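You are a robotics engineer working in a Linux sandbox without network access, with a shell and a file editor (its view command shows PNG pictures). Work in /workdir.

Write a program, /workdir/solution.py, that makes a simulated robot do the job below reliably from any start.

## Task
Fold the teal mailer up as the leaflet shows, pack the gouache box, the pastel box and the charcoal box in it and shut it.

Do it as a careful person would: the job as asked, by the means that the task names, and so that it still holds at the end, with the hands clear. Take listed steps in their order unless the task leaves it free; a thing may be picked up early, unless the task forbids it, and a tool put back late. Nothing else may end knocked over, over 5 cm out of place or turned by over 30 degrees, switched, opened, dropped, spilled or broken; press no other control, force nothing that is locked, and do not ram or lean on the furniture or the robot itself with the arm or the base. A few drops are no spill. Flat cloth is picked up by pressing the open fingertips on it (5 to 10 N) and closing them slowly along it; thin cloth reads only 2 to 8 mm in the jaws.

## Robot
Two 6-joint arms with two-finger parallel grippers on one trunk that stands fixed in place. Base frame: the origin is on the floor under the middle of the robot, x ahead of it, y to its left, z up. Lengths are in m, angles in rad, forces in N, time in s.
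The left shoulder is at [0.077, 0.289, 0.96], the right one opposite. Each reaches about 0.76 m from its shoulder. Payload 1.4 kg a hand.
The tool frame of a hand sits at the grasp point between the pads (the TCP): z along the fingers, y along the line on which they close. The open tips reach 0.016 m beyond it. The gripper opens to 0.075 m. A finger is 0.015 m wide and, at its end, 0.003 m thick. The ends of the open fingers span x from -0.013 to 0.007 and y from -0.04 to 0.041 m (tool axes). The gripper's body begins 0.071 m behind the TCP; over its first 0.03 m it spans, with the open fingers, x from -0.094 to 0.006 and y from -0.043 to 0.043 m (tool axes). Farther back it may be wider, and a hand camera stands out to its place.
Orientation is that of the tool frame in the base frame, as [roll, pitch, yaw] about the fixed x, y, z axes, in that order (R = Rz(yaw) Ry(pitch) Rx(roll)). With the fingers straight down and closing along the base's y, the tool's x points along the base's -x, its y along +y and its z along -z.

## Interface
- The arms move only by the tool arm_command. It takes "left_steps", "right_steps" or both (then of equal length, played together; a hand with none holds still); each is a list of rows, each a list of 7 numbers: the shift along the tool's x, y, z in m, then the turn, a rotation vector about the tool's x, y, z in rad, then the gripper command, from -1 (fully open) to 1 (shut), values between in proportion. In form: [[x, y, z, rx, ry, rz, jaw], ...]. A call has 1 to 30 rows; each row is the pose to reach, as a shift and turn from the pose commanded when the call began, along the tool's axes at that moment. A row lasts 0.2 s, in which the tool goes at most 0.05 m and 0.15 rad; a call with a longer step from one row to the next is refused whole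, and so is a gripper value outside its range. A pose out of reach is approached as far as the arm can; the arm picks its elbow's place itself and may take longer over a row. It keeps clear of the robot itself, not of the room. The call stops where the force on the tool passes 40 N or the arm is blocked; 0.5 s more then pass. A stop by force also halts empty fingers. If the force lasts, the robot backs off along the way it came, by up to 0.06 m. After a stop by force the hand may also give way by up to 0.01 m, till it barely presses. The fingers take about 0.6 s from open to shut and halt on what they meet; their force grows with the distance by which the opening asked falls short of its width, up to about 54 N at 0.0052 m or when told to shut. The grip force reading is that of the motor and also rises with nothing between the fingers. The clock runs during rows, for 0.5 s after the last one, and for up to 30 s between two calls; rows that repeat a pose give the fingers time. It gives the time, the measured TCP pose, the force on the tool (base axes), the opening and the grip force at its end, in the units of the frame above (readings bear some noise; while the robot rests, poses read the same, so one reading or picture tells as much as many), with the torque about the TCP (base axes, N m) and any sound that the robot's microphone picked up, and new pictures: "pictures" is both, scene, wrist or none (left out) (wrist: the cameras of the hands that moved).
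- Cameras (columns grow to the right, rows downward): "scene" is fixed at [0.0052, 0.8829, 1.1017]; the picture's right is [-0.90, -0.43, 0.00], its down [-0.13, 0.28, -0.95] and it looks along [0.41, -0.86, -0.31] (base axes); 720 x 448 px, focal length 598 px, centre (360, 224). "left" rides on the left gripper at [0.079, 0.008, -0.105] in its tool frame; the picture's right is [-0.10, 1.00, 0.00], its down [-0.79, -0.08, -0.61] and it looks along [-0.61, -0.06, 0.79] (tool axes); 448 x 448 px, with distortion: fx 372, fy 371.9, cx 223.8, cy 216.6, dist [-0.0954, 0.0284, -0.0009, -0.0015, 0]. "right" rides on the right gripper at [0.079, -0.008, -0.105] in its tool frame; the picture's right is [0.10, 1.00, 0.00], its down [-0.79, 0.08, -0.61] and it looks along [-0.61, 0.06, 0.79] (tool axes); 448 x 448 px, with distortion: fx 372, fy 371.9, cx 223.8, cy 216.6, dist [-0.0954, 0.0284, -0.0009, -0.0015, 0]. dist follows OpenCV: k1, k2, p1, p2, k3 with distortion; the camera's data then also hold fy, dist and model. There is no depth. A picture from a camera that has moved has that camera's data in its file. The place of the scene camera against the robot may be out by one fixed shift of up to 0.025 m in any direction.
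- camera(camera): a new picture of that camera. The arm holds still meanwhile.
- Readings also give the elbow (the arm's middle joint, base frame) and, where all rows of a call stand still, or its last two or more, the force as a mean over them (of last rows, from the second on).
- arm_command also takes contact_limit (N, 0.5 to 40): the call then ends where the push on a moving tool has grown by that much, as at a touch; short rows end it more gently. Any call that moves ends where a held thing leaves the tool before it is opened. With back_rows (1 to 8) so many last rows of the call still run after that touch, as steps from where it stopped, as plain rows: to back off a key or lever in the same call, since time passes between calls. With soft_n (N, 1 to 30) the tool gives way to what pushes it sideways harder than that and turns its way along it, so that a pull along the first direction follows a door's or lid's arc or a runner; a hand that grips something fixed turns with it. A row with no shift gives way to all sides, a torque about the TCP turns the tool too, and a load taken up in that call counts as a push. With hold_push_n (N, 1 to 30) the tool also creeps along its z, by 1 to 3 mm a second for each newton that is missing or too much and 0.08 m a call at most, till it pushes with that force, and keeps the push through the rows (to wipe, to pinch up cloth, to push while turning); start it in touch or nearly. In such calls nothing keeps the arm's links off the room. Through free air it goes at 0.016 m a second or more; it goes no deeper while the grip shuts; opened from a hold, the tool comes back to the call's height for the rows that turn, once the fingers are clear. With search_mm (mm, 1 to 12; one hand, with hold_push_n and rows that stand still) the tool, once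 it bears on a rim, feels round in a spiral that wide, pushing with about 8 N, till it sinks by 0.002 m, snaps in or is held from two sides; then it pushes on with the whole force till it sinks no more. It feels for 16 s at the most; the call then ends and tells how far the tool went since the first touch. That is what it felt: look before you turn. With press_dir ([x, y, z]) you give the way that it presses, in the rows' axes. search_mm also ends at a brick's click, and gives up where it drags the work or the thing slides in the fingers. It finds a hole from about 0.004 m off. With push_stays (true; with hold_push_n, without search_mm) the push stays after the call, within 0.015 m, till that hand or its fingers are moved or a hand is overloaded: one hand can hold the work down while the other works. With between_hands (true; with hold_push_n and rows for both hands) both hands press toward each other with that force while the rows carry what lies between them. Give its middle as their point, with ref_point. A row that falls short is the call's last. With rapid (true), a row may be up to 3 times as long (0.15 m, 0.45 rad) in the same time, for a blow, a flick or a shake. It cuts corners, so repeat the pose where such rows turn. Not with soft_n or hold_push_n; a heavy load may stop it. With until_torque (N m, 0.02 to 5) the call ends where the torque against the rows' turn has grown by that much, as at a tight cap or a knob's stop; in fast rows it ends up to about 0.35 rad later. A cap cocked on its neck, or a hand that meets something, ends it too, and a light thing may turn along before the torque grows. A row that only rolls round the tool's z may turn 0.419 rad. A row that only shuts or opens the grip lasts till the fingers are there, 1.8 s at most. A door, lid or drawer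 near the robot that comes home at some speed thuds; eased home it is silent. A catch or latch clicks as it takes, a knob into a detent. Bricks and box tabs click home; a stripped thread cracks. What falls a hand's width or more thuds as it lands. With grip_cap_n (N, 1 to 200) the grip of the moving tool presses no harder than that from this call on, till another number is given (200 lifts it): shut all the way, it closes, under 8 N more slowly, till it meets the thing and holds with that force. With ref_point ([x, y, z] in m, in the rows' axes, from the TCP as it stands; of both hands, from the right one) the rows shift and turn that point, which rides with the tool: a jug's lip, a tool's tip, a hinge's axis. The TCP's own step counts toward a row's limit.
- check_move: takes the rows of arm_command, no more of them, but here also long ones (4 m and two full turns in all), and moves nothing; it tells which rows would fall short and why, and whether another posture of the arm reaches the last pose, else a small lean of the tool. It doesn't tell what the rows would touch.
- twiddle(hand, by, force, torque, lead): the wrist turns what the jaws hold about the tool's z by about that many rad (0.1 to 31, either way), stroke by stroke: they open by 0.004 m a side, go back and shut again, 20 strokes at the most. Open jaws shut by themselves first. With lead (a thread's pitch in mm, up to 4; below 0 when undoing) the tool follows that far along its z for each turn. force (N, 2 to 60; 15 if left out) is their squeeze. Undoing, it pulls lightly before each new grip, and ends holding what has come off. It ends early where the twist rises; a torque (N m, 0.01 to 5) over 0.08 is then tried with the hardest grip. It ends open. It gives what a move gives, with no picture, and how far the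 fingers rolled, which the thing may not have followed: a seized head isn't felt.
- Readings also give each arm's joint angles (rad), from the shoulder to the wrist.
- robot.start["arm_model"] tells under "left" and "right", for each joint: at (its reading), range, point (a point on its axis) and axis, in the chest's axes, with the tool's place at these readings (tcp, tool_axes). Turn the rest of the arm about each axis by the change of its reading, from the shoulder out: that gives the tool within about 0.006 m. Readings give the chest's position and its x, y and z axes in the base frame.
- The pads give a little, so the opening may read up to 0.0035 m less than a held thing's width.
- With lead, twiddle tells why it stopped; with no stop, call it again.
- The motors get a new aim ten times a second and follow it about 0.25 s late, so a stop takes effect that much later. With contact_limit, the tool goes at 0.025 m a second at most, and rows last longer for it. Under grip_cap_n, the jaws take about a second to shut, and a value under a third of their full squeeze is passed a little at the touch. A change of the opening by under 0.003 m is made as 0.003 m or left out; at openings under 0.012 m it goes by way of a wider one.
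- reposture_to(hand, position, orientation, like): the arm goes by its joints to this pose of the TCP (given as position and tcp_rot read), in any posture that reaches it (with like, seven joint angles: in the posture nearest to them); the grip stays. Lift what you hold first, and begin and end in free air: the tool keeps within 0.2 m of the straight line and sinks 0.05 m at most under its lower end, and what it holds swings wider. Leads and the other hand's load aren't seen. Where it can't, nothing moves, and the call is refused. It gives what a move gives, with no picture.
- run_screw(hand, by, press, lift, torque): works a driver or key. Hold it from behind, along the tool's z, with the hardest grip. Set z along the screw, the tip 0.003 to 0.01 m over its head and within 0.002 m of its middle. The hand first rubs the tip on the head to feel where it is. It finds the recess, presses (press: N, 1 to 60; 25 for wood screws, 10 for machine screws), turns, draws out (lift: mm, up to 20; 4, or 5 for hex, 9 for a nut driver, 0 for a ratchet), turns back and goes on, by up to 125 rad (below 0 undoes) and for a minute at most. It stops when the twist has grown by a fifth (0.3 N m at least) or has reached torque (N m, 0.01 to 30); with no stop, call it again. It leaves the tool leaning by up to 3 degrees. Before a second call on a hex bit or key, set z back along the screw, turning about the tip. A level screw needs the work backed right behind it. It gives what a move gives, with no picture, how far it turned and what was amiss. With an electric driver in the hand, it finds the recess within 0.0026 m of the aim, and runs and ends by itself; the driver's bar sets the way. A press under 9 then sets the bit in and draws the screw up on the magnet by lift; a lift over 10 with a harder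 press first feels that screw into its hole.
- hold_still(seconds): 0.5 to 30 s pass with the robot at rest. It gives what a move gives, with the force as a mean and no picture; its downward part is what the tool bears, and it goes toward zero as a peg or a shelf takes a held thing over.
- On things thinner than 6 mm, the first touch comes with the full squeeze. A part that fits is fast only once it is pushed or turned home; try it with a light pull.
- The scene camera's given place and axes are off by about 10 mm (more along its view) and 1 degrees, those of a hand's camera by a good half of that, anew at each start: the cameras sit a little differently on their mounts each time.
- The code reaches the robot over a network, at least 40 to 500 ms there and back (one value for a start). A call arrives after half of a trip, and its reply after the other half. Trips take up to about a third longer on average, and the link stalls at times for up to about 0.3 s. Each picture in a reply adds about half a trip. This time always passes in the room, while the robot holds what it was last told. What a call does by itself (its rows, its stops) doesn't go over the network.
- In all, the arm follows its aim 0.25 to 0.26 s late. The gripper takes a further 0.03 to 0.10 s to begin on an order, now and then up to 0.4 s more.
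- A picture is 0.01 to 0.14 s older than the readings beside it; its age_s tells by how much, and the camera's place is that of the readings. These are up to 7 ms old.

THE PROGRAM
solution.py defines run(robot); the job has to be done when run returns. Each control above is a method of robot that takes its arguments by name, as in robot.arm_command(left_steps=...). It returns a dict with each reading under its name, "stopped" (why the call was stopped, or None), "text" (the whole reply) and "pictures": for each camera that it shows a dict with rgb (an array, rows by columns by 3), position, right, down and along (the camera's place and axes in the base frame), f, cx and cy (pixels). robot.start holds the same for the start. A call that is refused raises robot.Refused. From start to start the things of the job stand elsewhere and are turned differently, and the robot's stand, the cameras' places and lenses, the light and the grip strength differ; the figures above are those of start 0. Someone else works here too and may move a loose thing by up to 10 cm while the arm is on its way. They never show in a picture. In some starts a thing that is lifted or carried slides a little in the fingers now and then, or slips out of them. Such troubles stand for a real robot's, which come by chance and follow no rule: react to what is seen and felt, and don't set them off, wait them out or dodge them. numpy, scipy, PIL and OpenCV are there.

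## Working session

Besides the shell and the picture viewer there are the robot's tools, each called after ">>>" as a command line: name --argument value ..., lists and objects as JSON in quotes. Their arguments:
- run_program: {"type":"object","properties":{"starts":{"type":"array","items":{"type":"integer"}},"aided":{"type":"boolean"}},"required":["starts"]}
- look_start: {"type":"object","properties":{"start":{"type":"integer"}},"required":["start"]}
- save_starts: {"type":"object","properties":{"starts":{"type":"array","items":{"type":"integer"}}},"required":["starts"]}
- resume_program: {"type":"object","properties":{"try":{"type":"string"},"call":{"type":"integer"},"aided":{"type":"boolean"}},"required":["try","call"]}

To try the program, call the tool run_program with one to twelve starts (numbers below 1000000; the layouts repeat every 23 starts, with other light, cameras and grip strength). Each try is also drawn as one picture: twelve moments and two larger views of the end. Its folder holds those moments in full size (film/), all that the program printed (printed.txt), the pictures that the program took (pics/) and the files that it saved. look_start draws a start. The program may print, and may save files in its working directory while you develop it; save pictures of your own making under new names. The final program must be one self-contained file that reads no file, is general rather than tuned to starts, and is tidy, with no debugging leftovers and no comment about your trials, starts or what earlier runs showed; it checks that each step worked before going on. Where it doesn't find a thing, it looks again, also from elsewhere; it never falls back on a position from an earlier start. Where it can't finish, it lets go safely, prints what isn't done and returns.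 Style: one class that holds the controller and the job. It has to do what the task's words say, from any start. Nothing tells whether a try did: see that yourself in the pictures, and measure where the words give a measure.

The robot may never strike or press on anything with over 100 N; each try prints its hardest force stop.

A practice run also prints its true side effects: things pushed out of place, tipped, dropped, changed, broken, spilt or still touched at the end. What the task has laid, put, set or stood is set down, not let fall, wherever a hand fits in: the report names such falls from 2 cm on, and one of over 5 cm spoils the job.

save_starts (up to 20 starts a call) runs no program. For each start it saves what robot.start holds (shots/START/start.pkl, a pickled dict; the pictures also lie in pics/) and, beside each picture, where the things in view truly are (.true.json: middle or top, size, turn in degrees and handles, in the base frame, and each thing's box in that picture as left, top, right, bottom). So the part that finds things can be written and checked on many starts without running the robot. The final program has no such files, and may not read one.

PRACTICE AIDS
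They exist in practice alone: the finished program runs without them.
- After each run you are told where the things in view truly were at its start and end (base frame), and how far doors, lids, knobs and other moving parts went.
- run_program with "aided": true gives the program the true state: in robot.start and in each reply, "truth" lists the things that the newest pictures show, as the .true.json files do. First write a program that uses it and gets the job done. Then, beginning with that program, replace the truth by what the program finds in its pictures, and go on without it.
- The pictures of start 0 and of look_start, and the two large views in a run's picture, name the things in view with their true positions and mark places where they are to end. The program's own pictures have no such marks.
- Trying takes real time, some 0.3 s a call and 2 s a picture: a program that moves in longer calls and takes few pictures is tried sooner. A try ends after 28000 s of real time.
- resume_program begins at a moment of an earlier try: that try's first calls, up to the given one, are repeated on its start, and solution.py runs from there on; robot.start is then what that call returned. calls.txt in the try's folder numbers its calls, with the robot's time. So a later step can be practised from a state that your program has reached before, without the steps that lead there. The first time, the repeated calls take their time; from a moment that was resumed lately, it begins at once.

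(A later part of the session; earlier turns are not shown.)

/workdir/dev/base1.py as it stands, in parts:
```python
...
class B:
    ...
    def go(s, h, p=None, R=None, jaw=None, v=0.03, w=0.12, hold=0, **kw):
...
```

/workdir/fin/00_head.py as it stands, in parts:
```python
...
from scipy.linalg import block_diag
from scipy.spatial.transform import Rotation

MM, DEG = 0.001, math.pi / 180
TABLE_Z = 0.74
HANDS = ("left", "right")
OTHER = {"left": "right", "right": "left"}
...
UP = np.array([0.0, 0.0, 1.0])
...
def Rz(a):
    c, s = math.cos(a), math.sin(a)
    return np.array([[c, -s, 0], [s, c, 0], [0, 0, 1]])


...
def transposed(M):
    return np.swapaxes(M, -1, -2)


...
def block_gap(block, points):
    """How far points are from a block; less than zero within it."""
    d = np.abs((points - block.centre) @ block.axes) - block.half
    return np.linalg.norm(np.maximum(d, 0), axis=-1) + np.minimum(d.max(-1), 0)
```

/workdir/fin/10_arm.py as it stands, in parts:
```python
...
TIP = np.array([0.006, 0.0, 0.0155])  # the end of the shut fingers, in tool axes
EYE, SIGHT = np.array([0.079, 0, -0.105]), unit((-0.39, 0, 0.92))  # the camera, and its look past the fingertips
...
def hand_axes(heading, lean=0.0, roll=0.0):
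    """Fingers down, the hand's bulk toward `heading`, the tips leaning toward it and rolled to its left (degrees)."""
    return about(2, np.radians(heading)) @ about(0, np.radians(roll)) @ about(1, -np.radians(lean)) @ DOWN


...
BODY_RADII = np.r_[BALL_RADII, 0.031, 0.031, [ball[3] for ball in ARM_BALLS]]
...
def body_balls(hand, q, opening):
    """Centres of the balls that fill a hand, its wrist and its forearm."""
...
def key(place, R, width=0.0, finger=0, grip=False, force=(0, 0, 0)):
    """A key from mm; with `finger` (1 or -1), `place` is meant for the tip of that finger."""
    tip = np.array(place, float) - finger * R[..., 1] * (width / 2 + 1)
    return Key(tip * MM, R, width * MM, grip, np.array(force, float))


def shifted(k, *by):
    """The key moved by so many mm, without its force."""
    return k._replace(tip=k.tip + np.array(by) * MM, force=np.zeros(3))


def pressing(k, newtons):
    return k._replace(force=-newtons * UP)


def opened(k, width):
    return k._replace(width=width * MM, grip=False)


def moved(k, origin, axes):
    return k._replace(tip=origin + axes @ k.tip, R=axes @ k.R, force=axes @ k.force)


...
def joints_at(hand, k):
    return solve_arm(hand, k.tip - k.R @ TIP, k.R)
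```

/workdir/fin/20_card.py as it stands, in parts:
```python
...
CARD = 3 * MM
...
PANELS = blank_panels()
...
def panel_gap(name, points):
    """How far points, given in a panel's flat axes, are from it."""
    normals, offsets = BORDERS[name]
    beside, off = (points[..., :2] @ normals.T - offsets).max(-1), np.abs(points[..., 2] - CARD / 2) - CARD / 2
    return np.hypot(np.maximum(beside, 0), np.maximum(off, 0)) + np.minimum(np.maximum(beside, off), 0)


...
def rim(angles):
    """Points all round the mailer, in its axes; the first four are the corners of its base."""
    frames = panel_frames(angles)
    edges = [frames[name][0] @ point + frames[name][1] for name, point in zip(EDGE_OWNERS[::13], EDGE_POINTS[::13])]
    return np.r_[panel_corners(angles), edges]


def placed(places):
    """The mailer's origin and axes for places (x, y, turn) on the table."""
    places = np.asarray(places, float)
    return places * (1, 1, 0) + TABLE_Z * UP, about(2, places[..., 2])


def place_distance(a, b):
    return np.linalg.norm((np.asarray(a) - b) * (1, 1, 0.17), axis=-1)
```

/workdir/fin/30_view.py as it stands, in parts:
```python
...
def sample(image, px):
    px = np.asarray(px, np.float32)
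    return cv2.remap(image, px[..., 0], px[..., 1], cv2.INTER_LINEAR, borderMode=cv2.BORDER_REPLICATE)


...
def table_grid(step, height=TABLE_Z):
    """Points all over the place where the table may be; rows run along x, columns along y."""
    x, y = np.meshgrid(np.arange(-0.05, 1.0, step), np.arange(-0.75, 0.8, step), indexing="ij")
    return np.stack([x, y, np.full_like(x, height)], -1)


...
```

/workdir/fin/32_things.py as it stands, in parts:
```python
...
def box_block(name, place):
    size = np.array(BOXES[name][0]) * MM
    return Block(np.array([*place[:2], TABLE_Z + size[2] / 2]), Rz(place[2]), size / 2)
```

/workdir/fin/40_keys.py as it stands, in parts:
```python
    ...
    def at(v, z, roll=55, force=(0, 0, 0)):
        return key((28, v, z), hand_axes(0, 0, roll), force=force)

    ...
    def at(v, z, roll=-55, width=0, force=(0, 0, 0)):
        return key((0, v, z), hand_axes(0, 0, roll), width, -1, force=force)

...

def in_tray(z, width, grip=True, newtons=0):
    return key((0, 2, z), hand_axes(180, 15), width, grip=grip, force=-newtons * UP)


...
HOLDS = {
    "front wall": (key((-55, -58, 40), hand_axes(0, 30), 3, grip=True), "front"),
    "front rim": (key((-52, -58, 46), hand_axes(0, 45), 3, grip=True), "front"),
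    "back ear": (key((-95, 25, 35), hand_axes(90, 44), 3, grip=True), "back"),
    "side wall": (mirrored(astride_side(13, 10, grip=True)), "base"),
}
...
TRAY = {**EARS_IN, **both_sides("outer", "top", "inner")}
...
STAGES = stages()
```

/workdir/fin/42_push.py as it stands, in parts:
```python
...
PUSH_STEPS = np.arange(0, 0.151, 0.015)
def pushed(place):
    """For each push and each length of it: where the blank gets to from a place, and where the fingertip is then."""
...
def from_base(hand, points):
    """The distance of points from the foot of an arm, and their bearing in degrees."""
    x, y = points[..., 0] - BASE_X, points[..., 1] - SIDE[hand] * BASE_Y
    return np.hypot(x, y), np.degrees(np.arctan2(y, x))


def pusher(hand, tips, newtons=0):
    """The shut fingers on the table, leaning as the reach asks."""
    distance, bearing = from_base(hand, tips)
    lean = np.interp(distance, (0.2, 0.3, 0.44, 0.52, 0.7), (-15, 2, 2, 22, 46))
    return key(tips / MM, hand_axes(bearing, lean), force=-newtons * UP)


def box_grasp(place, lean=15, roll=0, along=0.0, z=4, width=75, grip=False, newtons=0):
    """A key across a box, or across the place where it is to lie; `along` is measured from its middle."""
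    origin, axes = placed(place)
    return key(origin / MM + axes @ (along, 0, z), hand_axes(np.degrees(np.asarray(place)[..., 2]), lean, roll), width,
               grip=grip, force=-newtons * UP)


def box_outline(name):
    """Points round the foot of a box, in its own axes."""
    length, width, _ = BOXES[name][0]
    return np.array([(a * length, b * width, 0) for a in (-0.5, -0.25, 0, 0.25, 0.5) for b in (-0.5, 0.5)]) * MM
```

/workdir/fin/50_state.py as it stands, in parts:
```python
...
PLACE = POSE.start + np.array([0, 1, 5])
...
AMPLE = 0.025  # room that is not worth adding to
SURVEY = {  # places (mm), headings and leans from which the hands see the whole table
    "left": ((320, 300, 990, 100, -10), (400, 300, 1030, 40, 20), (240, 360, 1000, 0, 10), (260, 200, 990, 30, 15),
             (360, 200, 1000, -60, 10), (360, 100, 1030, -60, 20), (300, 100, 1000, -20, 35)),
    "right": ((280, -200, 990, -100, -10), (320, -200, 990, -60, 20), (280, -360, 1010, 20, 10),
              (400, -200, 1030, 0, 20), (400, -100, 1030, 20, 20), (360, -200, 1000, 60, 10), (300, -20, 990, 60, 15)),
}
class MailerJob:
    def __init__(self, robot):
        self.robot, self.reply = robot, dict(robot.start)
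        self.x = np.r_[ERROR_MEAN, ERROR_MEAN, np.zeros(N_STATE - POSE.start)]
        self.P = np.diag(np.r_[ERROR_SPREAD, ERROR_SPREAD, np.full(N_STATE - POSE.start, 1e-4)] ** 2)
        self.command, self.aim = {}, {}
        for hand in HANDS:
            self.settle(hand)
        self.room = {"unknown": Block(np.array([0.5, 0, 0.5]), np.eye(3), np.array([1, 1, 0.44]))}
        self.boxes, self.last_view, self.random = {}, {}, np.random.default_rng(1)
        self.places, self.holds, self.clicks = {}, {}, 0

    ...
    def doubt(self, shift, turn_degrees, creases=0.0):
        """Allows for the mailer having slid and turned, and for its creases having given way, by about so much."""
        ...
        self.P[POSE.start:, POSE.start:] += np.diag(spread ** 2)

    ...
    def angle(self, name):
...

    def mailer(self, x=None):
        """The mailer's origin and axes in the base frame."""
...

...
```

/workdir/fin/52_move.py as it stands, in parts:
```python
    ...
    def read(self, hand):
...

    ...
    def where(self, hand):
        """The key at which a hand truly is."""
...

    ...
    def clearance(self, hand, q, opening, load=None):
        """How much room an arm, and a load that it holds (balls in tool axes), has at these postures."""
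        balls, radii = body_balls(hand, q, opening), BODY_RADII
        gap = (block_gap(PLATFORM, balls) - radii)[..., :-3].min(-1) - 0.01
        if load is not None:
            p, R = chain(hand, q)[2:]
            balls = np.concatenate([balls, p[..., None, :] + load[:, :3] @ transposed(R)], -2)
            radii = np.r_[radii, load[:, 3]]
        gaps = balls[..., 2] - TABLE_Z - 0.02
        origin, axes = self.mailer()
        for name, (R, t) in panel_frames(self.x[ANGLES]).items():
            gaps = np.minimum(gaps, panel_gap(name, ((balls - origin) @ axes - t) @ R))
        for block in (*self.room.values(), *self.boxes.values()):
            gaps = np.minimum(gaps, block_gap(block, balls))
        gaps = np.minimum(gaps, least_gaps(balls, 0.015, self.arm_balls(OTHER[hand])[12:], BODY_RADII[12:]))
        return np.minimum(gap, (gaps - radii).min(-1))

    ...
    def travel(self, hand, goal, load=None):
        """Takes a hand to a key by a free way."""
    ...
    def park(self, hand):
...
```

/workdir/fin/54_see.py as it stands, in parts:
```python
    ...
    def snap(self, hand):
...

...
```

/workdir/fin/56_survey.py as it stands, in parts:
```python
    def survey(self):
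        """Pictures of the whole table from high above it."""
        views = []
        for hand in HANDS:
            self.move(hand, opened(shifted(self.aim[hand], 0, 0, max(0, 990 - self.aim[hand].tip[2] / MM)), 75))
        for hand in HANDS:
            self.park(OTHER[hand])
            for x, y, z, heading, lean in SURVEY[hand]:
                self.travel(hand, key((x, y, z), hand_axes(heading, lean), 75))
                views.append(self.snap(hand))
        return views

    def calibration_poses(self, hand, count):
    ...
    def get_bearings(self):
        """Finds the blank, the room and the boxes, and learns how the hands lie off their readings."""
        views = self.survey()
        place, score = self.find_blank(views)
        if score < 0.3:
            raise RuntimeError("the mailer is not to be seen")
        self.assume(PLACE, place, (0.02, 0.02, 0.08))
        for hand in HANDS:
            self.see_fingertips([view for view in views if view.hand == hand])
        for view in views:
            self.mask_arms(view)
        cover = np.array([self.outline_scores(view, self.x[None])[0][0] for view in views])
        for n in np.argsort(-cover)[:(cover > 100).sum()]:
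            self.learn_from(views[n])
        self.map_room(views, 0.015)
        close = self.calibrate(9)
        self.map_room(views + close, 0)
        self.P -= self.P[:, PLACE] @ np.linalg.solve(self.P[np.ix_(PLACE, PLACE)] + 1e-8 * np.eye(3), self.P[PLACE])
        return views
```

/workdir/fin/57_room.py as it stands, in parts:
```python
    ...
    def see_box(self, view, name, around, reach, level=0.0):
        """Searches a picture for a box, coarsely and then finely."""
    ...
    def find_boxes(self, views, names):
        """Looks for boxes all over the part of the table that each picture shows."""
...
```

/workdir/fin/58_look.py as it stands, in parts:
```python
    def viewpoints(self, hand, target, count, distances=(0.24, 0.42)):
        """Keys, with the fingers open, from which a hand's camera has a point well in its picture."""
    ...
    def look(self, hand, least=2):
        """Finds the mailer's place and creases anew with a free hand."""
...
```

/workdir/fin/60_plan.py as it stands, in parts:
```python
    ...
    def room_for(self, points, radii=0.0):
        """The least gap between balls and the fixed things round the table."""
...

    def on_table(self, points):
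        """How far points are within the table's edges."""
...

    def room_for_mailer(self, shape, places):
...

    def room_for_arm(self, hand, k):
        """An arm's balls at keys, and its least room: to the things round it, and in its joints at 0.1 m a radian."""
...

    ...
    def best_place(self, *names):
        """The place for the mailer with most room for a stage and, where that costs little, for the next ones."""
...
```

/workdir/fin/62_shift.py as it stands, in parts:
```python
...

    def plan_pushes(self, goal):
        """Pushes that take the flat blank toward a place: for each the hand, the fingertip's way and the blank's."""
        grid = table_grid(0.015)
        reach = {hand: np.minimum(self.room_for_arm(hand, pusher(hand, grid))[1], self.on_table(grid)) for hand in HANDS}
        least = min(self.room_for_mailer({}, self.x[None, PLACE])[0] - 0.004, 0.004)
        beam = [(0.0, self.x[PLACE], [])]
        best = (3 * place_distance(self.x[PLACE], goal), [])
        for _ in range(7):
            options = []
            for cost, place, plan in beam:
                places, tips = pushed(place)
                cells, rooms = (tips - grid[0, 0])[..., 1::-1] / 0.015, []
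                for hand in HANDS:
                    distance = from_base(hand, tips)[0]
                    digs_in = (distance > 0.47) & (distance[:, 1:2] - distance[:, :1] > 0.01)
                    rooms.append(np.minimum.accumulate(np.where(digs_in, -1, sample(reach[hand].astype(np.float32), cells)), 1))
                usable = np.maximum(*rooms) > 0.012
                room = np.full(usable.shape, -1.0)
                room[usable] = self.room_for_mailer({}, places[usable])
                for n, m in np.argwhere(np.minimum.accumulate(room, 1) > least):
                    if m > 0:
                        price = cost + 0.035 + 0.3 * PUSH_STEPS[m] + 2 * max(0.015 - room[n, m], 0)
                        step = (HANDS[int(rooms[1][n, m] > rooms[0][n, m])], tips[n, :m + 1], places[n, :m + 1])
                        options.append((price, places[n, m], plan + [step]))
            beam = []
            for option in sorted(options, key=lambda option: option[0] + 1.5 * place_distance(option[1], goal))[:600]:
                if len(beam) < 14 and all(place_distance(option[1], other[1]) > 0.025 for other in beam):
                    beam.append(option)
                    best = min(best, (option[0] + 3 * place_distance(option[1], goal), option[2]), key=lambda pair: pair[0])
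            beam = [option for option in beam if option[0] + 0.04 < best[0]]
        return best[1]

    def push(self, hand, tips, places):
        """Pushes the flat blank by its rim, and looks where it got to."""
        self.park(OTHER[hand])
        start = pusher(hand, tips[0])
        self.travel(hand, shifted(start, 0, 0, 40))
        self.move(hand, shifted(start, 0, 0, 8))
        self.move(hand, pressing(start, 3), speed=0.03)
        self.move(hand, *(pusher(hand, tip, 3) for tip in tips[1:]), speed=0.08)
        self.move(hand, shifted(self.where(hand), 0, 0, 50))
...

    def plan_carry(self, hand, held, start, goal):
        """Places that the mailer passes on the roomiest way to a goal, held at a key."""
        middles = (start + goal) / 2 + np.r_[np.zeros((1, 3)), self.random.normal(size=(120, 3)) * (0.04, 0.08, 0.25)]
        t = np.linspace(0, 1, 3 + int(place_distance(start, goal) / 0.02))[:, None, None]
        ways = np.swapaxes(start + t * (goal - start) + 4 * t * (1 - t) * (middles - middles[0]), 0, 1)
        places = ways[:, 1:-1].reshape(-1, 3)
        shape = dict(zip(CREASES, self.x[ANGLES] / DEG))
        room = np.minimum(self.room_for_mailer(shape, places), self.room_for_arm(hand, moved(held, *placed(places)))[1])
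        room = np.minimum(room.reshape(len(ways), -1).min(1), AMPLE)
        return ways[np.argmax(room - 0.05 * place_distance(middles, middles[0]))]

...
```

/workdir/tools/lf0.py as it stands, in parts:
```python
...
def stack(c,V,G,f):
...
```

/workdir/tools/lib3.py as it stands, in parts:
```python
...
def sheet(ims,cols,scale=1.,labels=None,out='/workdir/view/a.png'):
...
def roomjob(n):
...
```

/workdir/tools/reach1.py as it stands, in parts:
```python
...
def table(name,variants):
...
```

View /workdir/view/a.png

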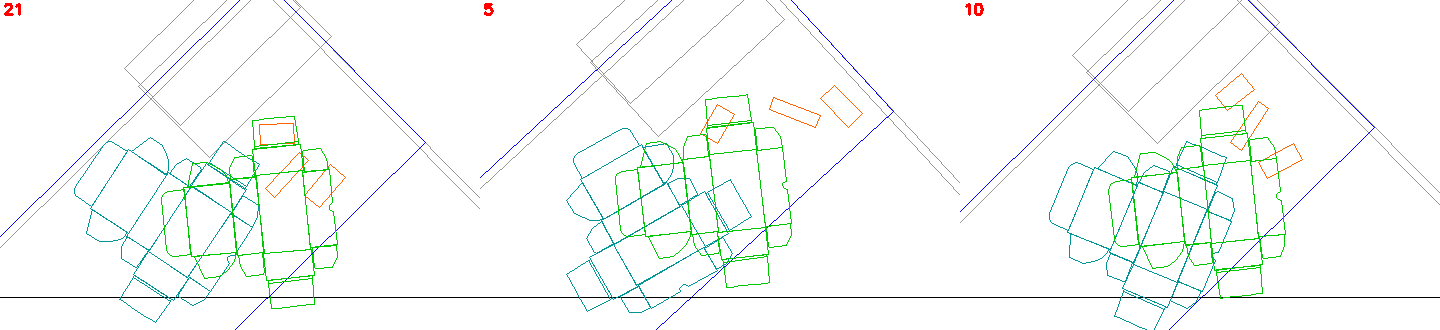

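```bash
cd /workdir && python3 - <<'E'
def sub(f,a,b):
    s=open(f).read(); assert a in s,(f,a); open(f,'w').write(s.replace(a,b))
sub('fin/42_push.py','''def pusher(hand, tips, newtons=0):
    """The shut fingers on the table, leaning as the reach asks."""''','''def pusher(hand, twist, tips, newtons=0):
    """The shut fingers on the table, leaning as the reach asks and twisted about themselves by so many degrees."""''')
sub('fin/42_push.py','hand_axes(bearing, lean), force','hand_axes(bearing, lean) @ Rz(twist * DEG), force')
s=open('fin/62_shift.py').read()
a=s.index('    def plan_pushes'); b=s.index('    def plan_carry')
s=s[:a]+'''    def plan_pushes(self, goal):
        """Pushes that take the flat blank toward a place: for each the hand, its twist, its way and the blank's way."""
        grid, pushers = table_grid(0.015), [(hand, twist) for twist in (0, -70, 70) for hand in HANDS]
        reach = [np.minimum(self.room_for_arm(hand, pusher(hand, twist, grid))[1], self.on_table(grid)).astype(np.float32)
                 for hand, twist in pushers]
        least = min(self.room_for_mailer({}, self.x[None, PLACE])[0] - 0.006, 0.002)
        beam, best = [(0.0, self.x[PLACE], [])], (3 * place_distance(self.x[PLACE], goal), [])
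        for _ in range(7):
            options = []
            for cost, place, plan in beam:
                places, tips = pushed(place)
                cells, rooms = (tips - grid[0, 0])[..., 1::-1] / 0.015, []
                for (hand, twist), room in zip(pushers, reach):
                    distance = from_base(hand, tips)[0]
                    digs_in = (distance > 0.47) & (distance[:, 1:2] - distance[:, :1] > 0.01)
                    rooms.append(np.where(digs_in, -1, np.minimum(sample(room, cells), AMPLE - 0.005 * bool(twist))))
                rooms = np.minimum.accumulate(rooms, 2)
                usable, room = rooms.max(0) > 0.008, np.full(tips.shape[:2], -1.0)
                room[usable] = self.room_for_mailer({}, places[usable])
                for n, m in np.argwhere(np.minimum.accumulate(room, 1)[:, 1:] > least) + (0, 1):
                    tight = max(0.015 - room[n, m], 0) + max(0.02 - rooms[:, n, m].max(), 0)
                    step = (*pushers[rooms[:, n, m].argmax()], tips[n, :m + 1], places[n, :m + 1])
                    options.append((cost + 0.035 + 0.3 * PUSH_STEPS[m] + 1.5 * tight, places[n, m], plan + [step]))
            beam = []
            for option in sorted(options, key=lambda option: option[0] + 1.5 * place_distance(option[1], goal))[:600]:
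                if len(beam) < 14 and all(place_distance(option[1], other[1]) > 0.025 for other in beam):
                    beam.append(option)
                    best = min(best, (option[0] + 3 * place_distance(option[1], goal), option[2]), key=lambda pair: pair[0])
            beam = [option for option in beam if option[0] + 0.04 < best[0]]
        return best[1]

    def push(self, hand, twist, tips, places):
        """Pushes the flat blank by its rim, and looks where it got to."""
        self.park(OTHER[hand])
        start = pusher(hand, twist, tips[0])
        self.travel(hand, shifted(start, 0, 0, 40))
        self.move(hand, shifted(start, 0, 0, 8))
        self.move(hand, pressing(start, 3), speed=0.03)
        self.move(hand, *(pusher(hand, twist, tip, 3) for tip in tips[1:]), speed=0.08)
        self.move(hand, shifted(self.where(hand), 0, 0, 50))
        way = np.linalg.norm(tips[-1] - tips[0])
        self.x[PLACE] = places[-1]
        self.doubt(0.005 + 0.12 * way, 2 + 45 * way)
        self.look(hand, 1)

'''+s[b:]
open('fin/62_shift.py','w').write(s)
E
cat > fin/64_boxes.py <<'E'
    # ------------------------------------------------------------ handling the boxes

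    def busy_points(self):
        """Points all over the part of the table that the mailer and the hands are going to sweep."""
        grid = np.stack(np.meshgrid(np.arange(-0.24, 0.25, 0.02), np.arange(-0.13, 0.31, 0.02), [CARD / 2]), -1).reshape(-1, 3)
        blank = np.r_[grid[np.min([panel_gap(name, grid) for name in PANELS], 0) < 0], rim({})]
        walled, pushes = blank[np.abs(blank[:, 1]) < 0.13], self.plan_pushes(self.places["walls"])
        carried = self.plan_carry("left", HOLDS["front wall"][0], self.places["walls"], self.places["right ears"])
        swept = [(blank, np.vstack([self.x[PLACE], self.places["walls"], *(push[3] for push in pushes)])),
                 (walled, np.vstack([carried, *self.places.values()]))]
        points = [(origins[:, None] + shape @ transposed(axes)).reshape(-1, 3)
                  for shape, places in swept for origins, axes in [placed(places)]]
        points += [push[2] + (dx, dy, 0) for push in pushes for dx in (-0.015, 0.015) for dy in (-0.015, 0.015)]
        for name, stage in STAGES.items():
            for hand, keys in (pair for move in stage.moves for pair in move.items()):
                for k in keys:
                    balls = body_balls(hand, joints_at(hand, moved(k, *placed(self.places[name])))[0], k.width)
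                    points.append(balls[balls[:, 2] - BODY_RADII < TABLE_Z + 0.027])
        return np.vstack(points)

    def room_for_grasp(self, name, k):
        """The least room that the right arm has at keys on a box, among the other boxes too."""
        balls, room = self.room_for_arm("right", k)
        room = np.minimum(room, self.room_for_arm("right", shifted(k, 0, 0, 40))[1])
        room = np.minimum(room, (balls[..., 34:, 2] - BODY_RADII[34:]).min(-1) - TABLE_Z)
        for other, place in self.boxes.items():
            if other != name:
                room = np.minimum(room, (block_gap(box_block(other, place), balls) - BODY_RADII).min(-1) + 0.004)
        return room

    def plan_grasp(self, name, packing):
        """How to take a box: its place as the hand is turned, and lean, roll, offset and opening. None if it cannot be."""
        length, width, _ = BOXES[name][0]
        ways = np.array([(flip, lean, roll, along * length, opening) for flip in (0, math.pi) for opening in (75, width + 16)
                         for lean in ((15, 5, 25) if packing else (15, 5, 25, -10, 35, 45))
                         for roll in ((0,) if packing else (0, -12, 12)) for along in ((0,) if packing else (0, -0.25, 0.25))])
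        places = self.boxes[name] + ways[:, :1] * UP
        rooms = np.array([self.room_for_grasp(name, box_grasp(place, *way[1:4], width=way[4])) for place, way in zip(places, ways)])
        awkward = np.abs(ways[:, 1:] - (15, 0, 0, 75)) @ (0.1, 0.25, 0.08, 0.15)
        best = np.argmax(np.minimum(rooms, 0.018) / MM - awkward)
        return (places[best], *ways[best, 1:]) if rooms[best] > 0.005 else None

    def parking_place(self, name, busy, grasp):
        """The place that is best out of the way, among those where a box can be put down and taken again."""
        grid = table_grid(0.015).reshape(-1, 3)
        grid = grid[(self.on_table(grid) > 0.035) & (busy.query(grid[:, :2])[0] > 0.015) & (from_base("right", grid)[0] < 0.6)]
        places = np.vstack([np.c_[grid[:, :2], (from_base("right", grid)[1] + twist) * DEG] for twist in range(-90, 91, 30)])
        origins, axes = placed(places)
        outlines = origins[:, None] + box_outline(name) @ transposed(axes)
        clear = np.minimum(busy.query(outlines[..., :2])[0].min(1), 0.06)
        room = np.minimum(self.on_table(outlines).min(1), self.room_for(outlines))
        for other, place in self.boxes.items():
            if other != name:
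                room = np.minimum(room, block_gap(box_block(other, place), outlines + 0.008 * UP).min(1) - 0.012)
        for k in (box_grasp(places, *grasp[1:4], width=grasp[4]), box_grasp(places, width=BOXES[name][0][1] + 16)):
            room = np.minimum(room, self.room_for_grasp(name, k))
        score = np.minimum(clear, 0.04) + 0.2 * clear + np.minimum(room, 0.018) - (room < 0.007)
        best = np.argmax(score - 0.005 * place_distance(places, grasp[0]))
        if room[best] < 0.007:
            raise RuntimeError(f"there is no place to put the {name} box aside")
        return places[best], clear[best]

    def sight_box(self, name, view, reach):
        """Looks for a box near where it is thought to be, on the table or on the flat blank."""
        origin, axes = self.mailer()
        on_card = min(panel_gap(panel, (placed(self.boxes[name])[0] - origin) @ axes) for panel in PANELS) < CARD
        score, place = self.see_box(view, name, self.boxes[name][:2], reach, CARD * (on_card and self.angle("front") < 45))
        if score > BOX_LIKENESS:
            self.boxes[name] = place
        return score > BOX_LIKENESS

    def locate_box(self, name):
        """Looks at a box from close by; if it is not there, round about; and then all over the table."""
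        for reach, distances in ((0.04, (0.17, 0.25)), (0.12, (0.24, 0.32)), (0.15, (0.3, 0.42)), (0.15, (0.3, 0.42))):
            options = self.viewpoints("right", placed(self.boxes[name])[0], 20, distances) if name in self.boxes else []
            if options:
                self.travel("right", min(options, key=lambda k: (k.R @ SIGHT)[2] + self.random.uniform(0, reach * 2)))
                if self.sight_box(name, self.snap("right"), reach):
                    return
        self.boxes.pop(name, None)
        self.note_boxes(self.survey(("right",)))
        if name not in self.boxes:
            raise RuntimeError(f"the {name} box is not to be seen")

    def note_boxes(self, views):
        """Finds the boxes whose places are not known."""
        sightings = self.find_boxes(views, [name for name in BOXES if name not in self.boxes and name not in self.packed])
        for score, name, place in sorted(((s, name, p) for name in sightings for s, p in sightings[name]), key=lambda s: -s[0]):
            apart = all(np.linalg.norm((place - other)[:2]) > 0.03 for other in self.boxes.values())
            if score > BOX_LIKENESS - 0.05 and name not in self.boxes and apart:
                self.boxes[name] = place

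    def draw_near(self, name):
        """Draws a box that cannot be grasped toward the arm with a fingertip, by one end, so that it turns too."""
        (origin, axes), (length, width, _) = placed(self.boxes[name]), BOXES[name][0]
        radial, options = Rz(from_base("right", origin)[1] * DEG)[:, 0], []
        for along, across, normal in [(a * length, s * width / 2, (0, s, 0)) for a in (-0.3, 0, 0.3) for s in (-1, 1)] + [
                (s * length / 2, 0, (s, 0, 0)) for s in (-1, 1)]:
            arm, outward = axes @ (along, across, 0) * MM, axes @ normal
            tips = origin + arm + np.outer((0.022, -0.045), outward) + 0.005 * UP
            aligning = np.cross(arm, -outward)[2] * np.cross(axes[:, 0], radial)[2] * (axes[:, 0] @ radial)
            for twist in (0, -70, 70):
                room = self.room_for_grasp(name, pusher("right", twist, tips)).min()
                options.append((outward @ radial + 20 * aligning + 10 * min(room, 0.02) - 9 * (room < 0.004), twist, tips))
        score, twist, tips = max(options, key=lambda option: option[0])
        if score < -5:
            raise RuntimeError(f"the {name} box is out of reach")
        start, end = (pusher("right", twist, tip) for tip in tips)
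        self.travel("right", shifted(start, 0, 0, 45))
        self.move("right", start, speed=0.06, exact=True)
        self.move("right", end, speed=0.04)
        self.move("right", shifted(end, 0, 0, 45))
        self.boxes[name] = self.boxes[name] + (tips[1] - tips[0]) / 2

    def holds_box(self, name):
        return abs(self.width("right") / MM - BOXES[name][0][1]) < 5

    def pick_up(self, name, packing=False):
        """Takes a box; gives the grasp, or None if the box has to be moved or looked at again first."""
        self.locate_box(name)
        grasp = self.plan_grasp(name, packing)
        if grasp is None:
            return None
        self.travel("right", box_grasp(*grasp[:4], 60, grasp[4]))
        before = self.boxes[name]
        if self.sight_box(name, self.snap("right"), 0.11) and place_distance(before, self.boxes[name]) > 0.02:
            return self.pick_up(name, packing)
        grasp = (grasp[0] + self.boxes[name] - before, *grasp[1:])
        self.move("right", box_grasp(*grasp[:4], 28, grasp[4]), exact=True)
        self.move("right", box_grasp(*grasp[:4], 5, grasp[4]), speed=0.06)
        self.move("right", box_grasp(*grasp[:4], 5, grasp[4], True), hold=9, grip_cap_n=25)
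        if not self.holds_box(name):
            raise RuntimeError(f"the {name} box is not in the fingers")
        self.move("right", box_grasp(*grasp[:4], 55, grasp[4], True), speed=0.08)
        return grasp

    def put_down(self, name, k, hover):
        """Carries the held box to a key from above, sets it down there and lets go."""
        now, place = self.where("right"), self.boxes.pop(name)
        load = (box_block(name, place).centre + 0.05 * UP + box_outline(name) * 0.8 @ Rz(place[2]).T - now.tip) @ now.R + TIP
        try:
            self.travel("right", shifted(k, 0, 0, hover), np.c_[load, np.full(len(load), 0.012)])
            if not self.holds_box(name):
                raise RuntimeError(f"the {name} box has slipped out of the fingers")
        except RuntimeError:
            self.boxes[name] = place
            raise
        self.move("right", shifted(k, 0, 0, 10), speed=0.08, exact=True)
        self.move("right", pressing(shifted(k, 0, 0, -1), 3), speed=0.03, hold=1)
        wide = opened(k, BOXES[name][0][1] + 10)
        self.move("right", wide, hold=2, grip_cap_n=200)
        self.move("right", shifted(wide, 0, 0, hover))

    def put_aside(self, name, busy):
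        grasp = self.pick_up(name)
        if grasp is None:
            return self.draw_near(name)
        place = self.parking_place(name, busy, grasp)[0]
        self.put_down(name, box_grasp(place, *grasp[1:4], 5, grasp[4], True), 50)
        self.boxes[name] = place
        self.locate_box(name)

    def pack(self, name):
        grasp = self.pick_up(name, packing=True)
        if grasp is None:
            return self.put_aside(name, cKDTree(placed(self.x[PLACE])[0][:2] + (rim(TRAY) @ Rz(self.x[PLACE[2]]).T)[:, :2]))
        level = CARD / MM + sum(BOXES[other][0][2] for other in self.packed)
        self.put_down(name, *self.at("right", in_tray(level + 5, grasp[4], grasp[1])), 100 - level)
        self.packed.append(name)

E
python3 - <<'E'
def sub(f,a,b):
    s=open(f).read(); assert a in s,(f,a); open(f,'w').write(s.replace(a,b))
sub('fin/00_head.py','from scipy.spatial.transform','from scipy.spatial import cKDTree\nfrom scipy.spatial.transform')
sub('fin/40_keys.py','''def in_tray(z, width, grip=True, newtons=0):
    return key((0, 2, z), hand_axes(180, 15), width, grip=grip, force=-newtons * UP)''','''def in_tray(z, width, lean=15):
    return key((0, 2, z), hand_axes(180, lean), width, grip=True)''')
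sub('fin/50_state.py','AMPLE =','BOX_LIKENESS = 0.62  # from which a box counts as seen\nAMPLE =')
sub('fin/50_state.py','self.places, self.holds, self.clicks = {}, {}, 0','self.places, self.holds, self.packed, self.clicks = {}, {}, [], 0')
sub('fin/52_move.py','for block in (*self.room.values(), *self.boxes.values()):','for block in (*self.room.values(), *(box_block(*box) for box in self.boxes.items())):')
sub('fin/56_survey.py','''    def survey(self):
        """Pictures of the whole table from high above it."""
        views = []
        for hand in HANDS:
            self.move(hand, opened(shifted(self.aim[hand], 0, 0, max(0, 990 - self.aim[hand].tip[2] / MM)), 75))
        for hand in HANDS:
            self.park(OTHER[hand])
            for x, y, z, heading, lean in SURVEY[hand]:
                self.travel(hand, key((x, y, z), hand_axes(heading, lean), 75))
                views.append(self.snap(hand))
        return views
''','''    def survey(self, hands):
        """Pictures of the whole table from high above it."""
        views = []
        for hand in hands:
            self.park(OTHER[hand])
            for x, y, z, heading, lean in SURVEY[hand]:
                k = key((x, y, z), hand_axes(heading, lean), 75)
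                if self.clearance(hand, joints_at(hand, k)[0], k.width) > 0:
                    self.travel(hand, k)
                    views.append(self.snap(hand))
        return views
''')
sub('fin/56_survey.py','''        views = self.survey()
''','''        for hand in HANDS:
            self.move(hand, opened(shifted(self.aim[hand], 0, 0, max(0, 990 - self.aim[hand].tip[2] / MM)), 75))
        views = self.survey(HANDS)
''')
sub('fin/56_survey.py','''self.P[PLACE])
        return views
''','''self.P[PLACE])
        self.note_boxes(views + close)
        self.places = {name: self.best_place(*list(STAGES)[n:n + (3 if 0 < n < 8 else 1)]) for n, name in enumerate(STAGES)}
''')
sub('fin/42_push.py','return key(origin / MM + axes @ (along, 0, z)','return key(origin / MM + axes @ np.array([along, 0, z])')
E
cat > tools/pl2.py <<'E'
import sys; sys.path.insert(0,'tools'); from top2 import *
ims=[]
for n in map(int,sys.argv[1:]) if sys.argv[1:] else LAY:
    c=roomjob(n); t0=time.time(); f=lambda p:f'{p[0]*100:.0f},{p[1]*100:.0f},{p[2]/DEG:.0f}'; c.boxes=dict(c.found)
    c.places={name: c.best_place(*list(STAGES)[n:n + (3 if 0 < n < 8 else 1)]) for n, name in enumerate(STAGES)}
    s=' '.join(f'{h[0]}{tw}>{f(pl[-1])}' for h,tw,t,pl in c.plan_pushes(c.places['walls']))+' | '
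    B=c.busy_points(); busy=cKDTree(B[:,:2])
    for name in sorted(c.boxes,key=lambda k:from_base('right',placed(c.boxes[k])[0])[0]):
        o,A=placed(c.boxes[name]); d=busy.query((o+box_outline(name)@A.T)[:,:2])[0].min(); g=c.plan_grasp(name,False); gp=c.plan_grasp(name,True)
        s+=f'{name[:3]} {d*1000:.0f} {"P" if gp else ""}{g and np.array(g[1:]).round().astype(int)}'
        if d<.03 or not gp:
            try: p,cl=c.parking_place(name,busy,g or (c.boxes[name],15,0,0,75)); c.boxes[name]=p; s+=f'>{cl*1000:.0f} '
            except RuntimeError as e: s+='NOPLACE '
    print(n,s,f'{time.time()-t0:.0f}s'); c.boxes={k:box_block(k,p) for k,p in c.boxes.items()}; ims.append(top(c,[c.x[PLACE]],B[::3]))
sheet(ims,4,.8,labels=sys.argv[1:] or LAY)
E
python3 tools/pl2.py
```

```text
0 l70>38,8,-6 l0>38,3,10 | cha 3 P[15  0  0 75]>60 pas 6 P[15  0  0 75]>40 gou 0 P[15  0  0 75]>26  12s
1 l0>37,4,-59 l-70>42,7,-33 l0>42,-2,-8 l0>40,-1,-3 | pas 3 P[15  0  0 75]>60 cha 5 P[15  0  0 75]>60 gou 12 P[15  0  0 75]>60  15s
5 l0>33,23,-36 l-70>33,11,-17 l0>35,12,-6 l-70>38,5,5 l-70>42,1,6 | pas 53 [ 25 -12   0  64]>11 cha 4 [ 35 -12   0  75]>2 gou 1 NoneNOPLACE  13s
9 r0>38,14,-68 l0>36,16,-41 l0>35,10,-24 l0>36,13,-8 l0>37,6,13 | pas 2 P[15  0  0 75]>60 cha 17 P[15  0  0 75]>60 gou 2 P[15  0  0 75]>60  17s
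10 l0>32,13,-17 l-70>36,2,2 l-70>38,-2,3 | pas 1 P[15  0  0 75]>17 cha 0 [45  0  0 75]NOPLACE gou 4 NoneNOPLACE  13s
11 l70>43,15,17 l0>39,3,14 | cha 3 P[15  0  0 75]>41 gou 0 P[15  0  0 75]>16 pas 40 P[15  0  0 75] 11s
15 l0>33,13,-16 l0>37,1,3 | pas 1 P[15  0  0 75]NOPLACE cha 1 [15 12  0 75]NOPLACE gou 26 [ 45 -12 -21  75]NOPLACE  11s
16 l0>38,10,4 l0>37,3,9 | cha 5 P[15  0  0 75]>60 gou 29 P[15  0  0 75]>43 pas 0 P[15  0  0 75]>60  11s
17 l0>41,-8,-41 l-70>40,-6,-14 l-70>43,-1,5 | pas 11 P[15  0  0 75]>60 cha 18 P[15  0  0 75]>60 gou 2 P[15  0  0 75]>60  12s
18 l-70>30,6,-46 l0>35,10,-26 l0>36,2,-0 | pas 10 P[15  0  0 75]>49 cha 2 P[15  0  0 75]>20 gou 44 P[15  0  0 75] 14s
19 l0>45,4,10 l0>41,2,10 | pas 0 P[15  0  0 75]>60 cha 2 P[15  0  0 75]>53 gou 2 P[25  0  0 75]>41  11s
21 l-70>33,17,-33 l70>34,4,-14 l70>38,-6,3 | pas 1 P[15  0  0 75]>26 cha 0 P[15  0  0 75]>1 gou 1 [ 25 -12   0  75]NOPLACE  13s
```

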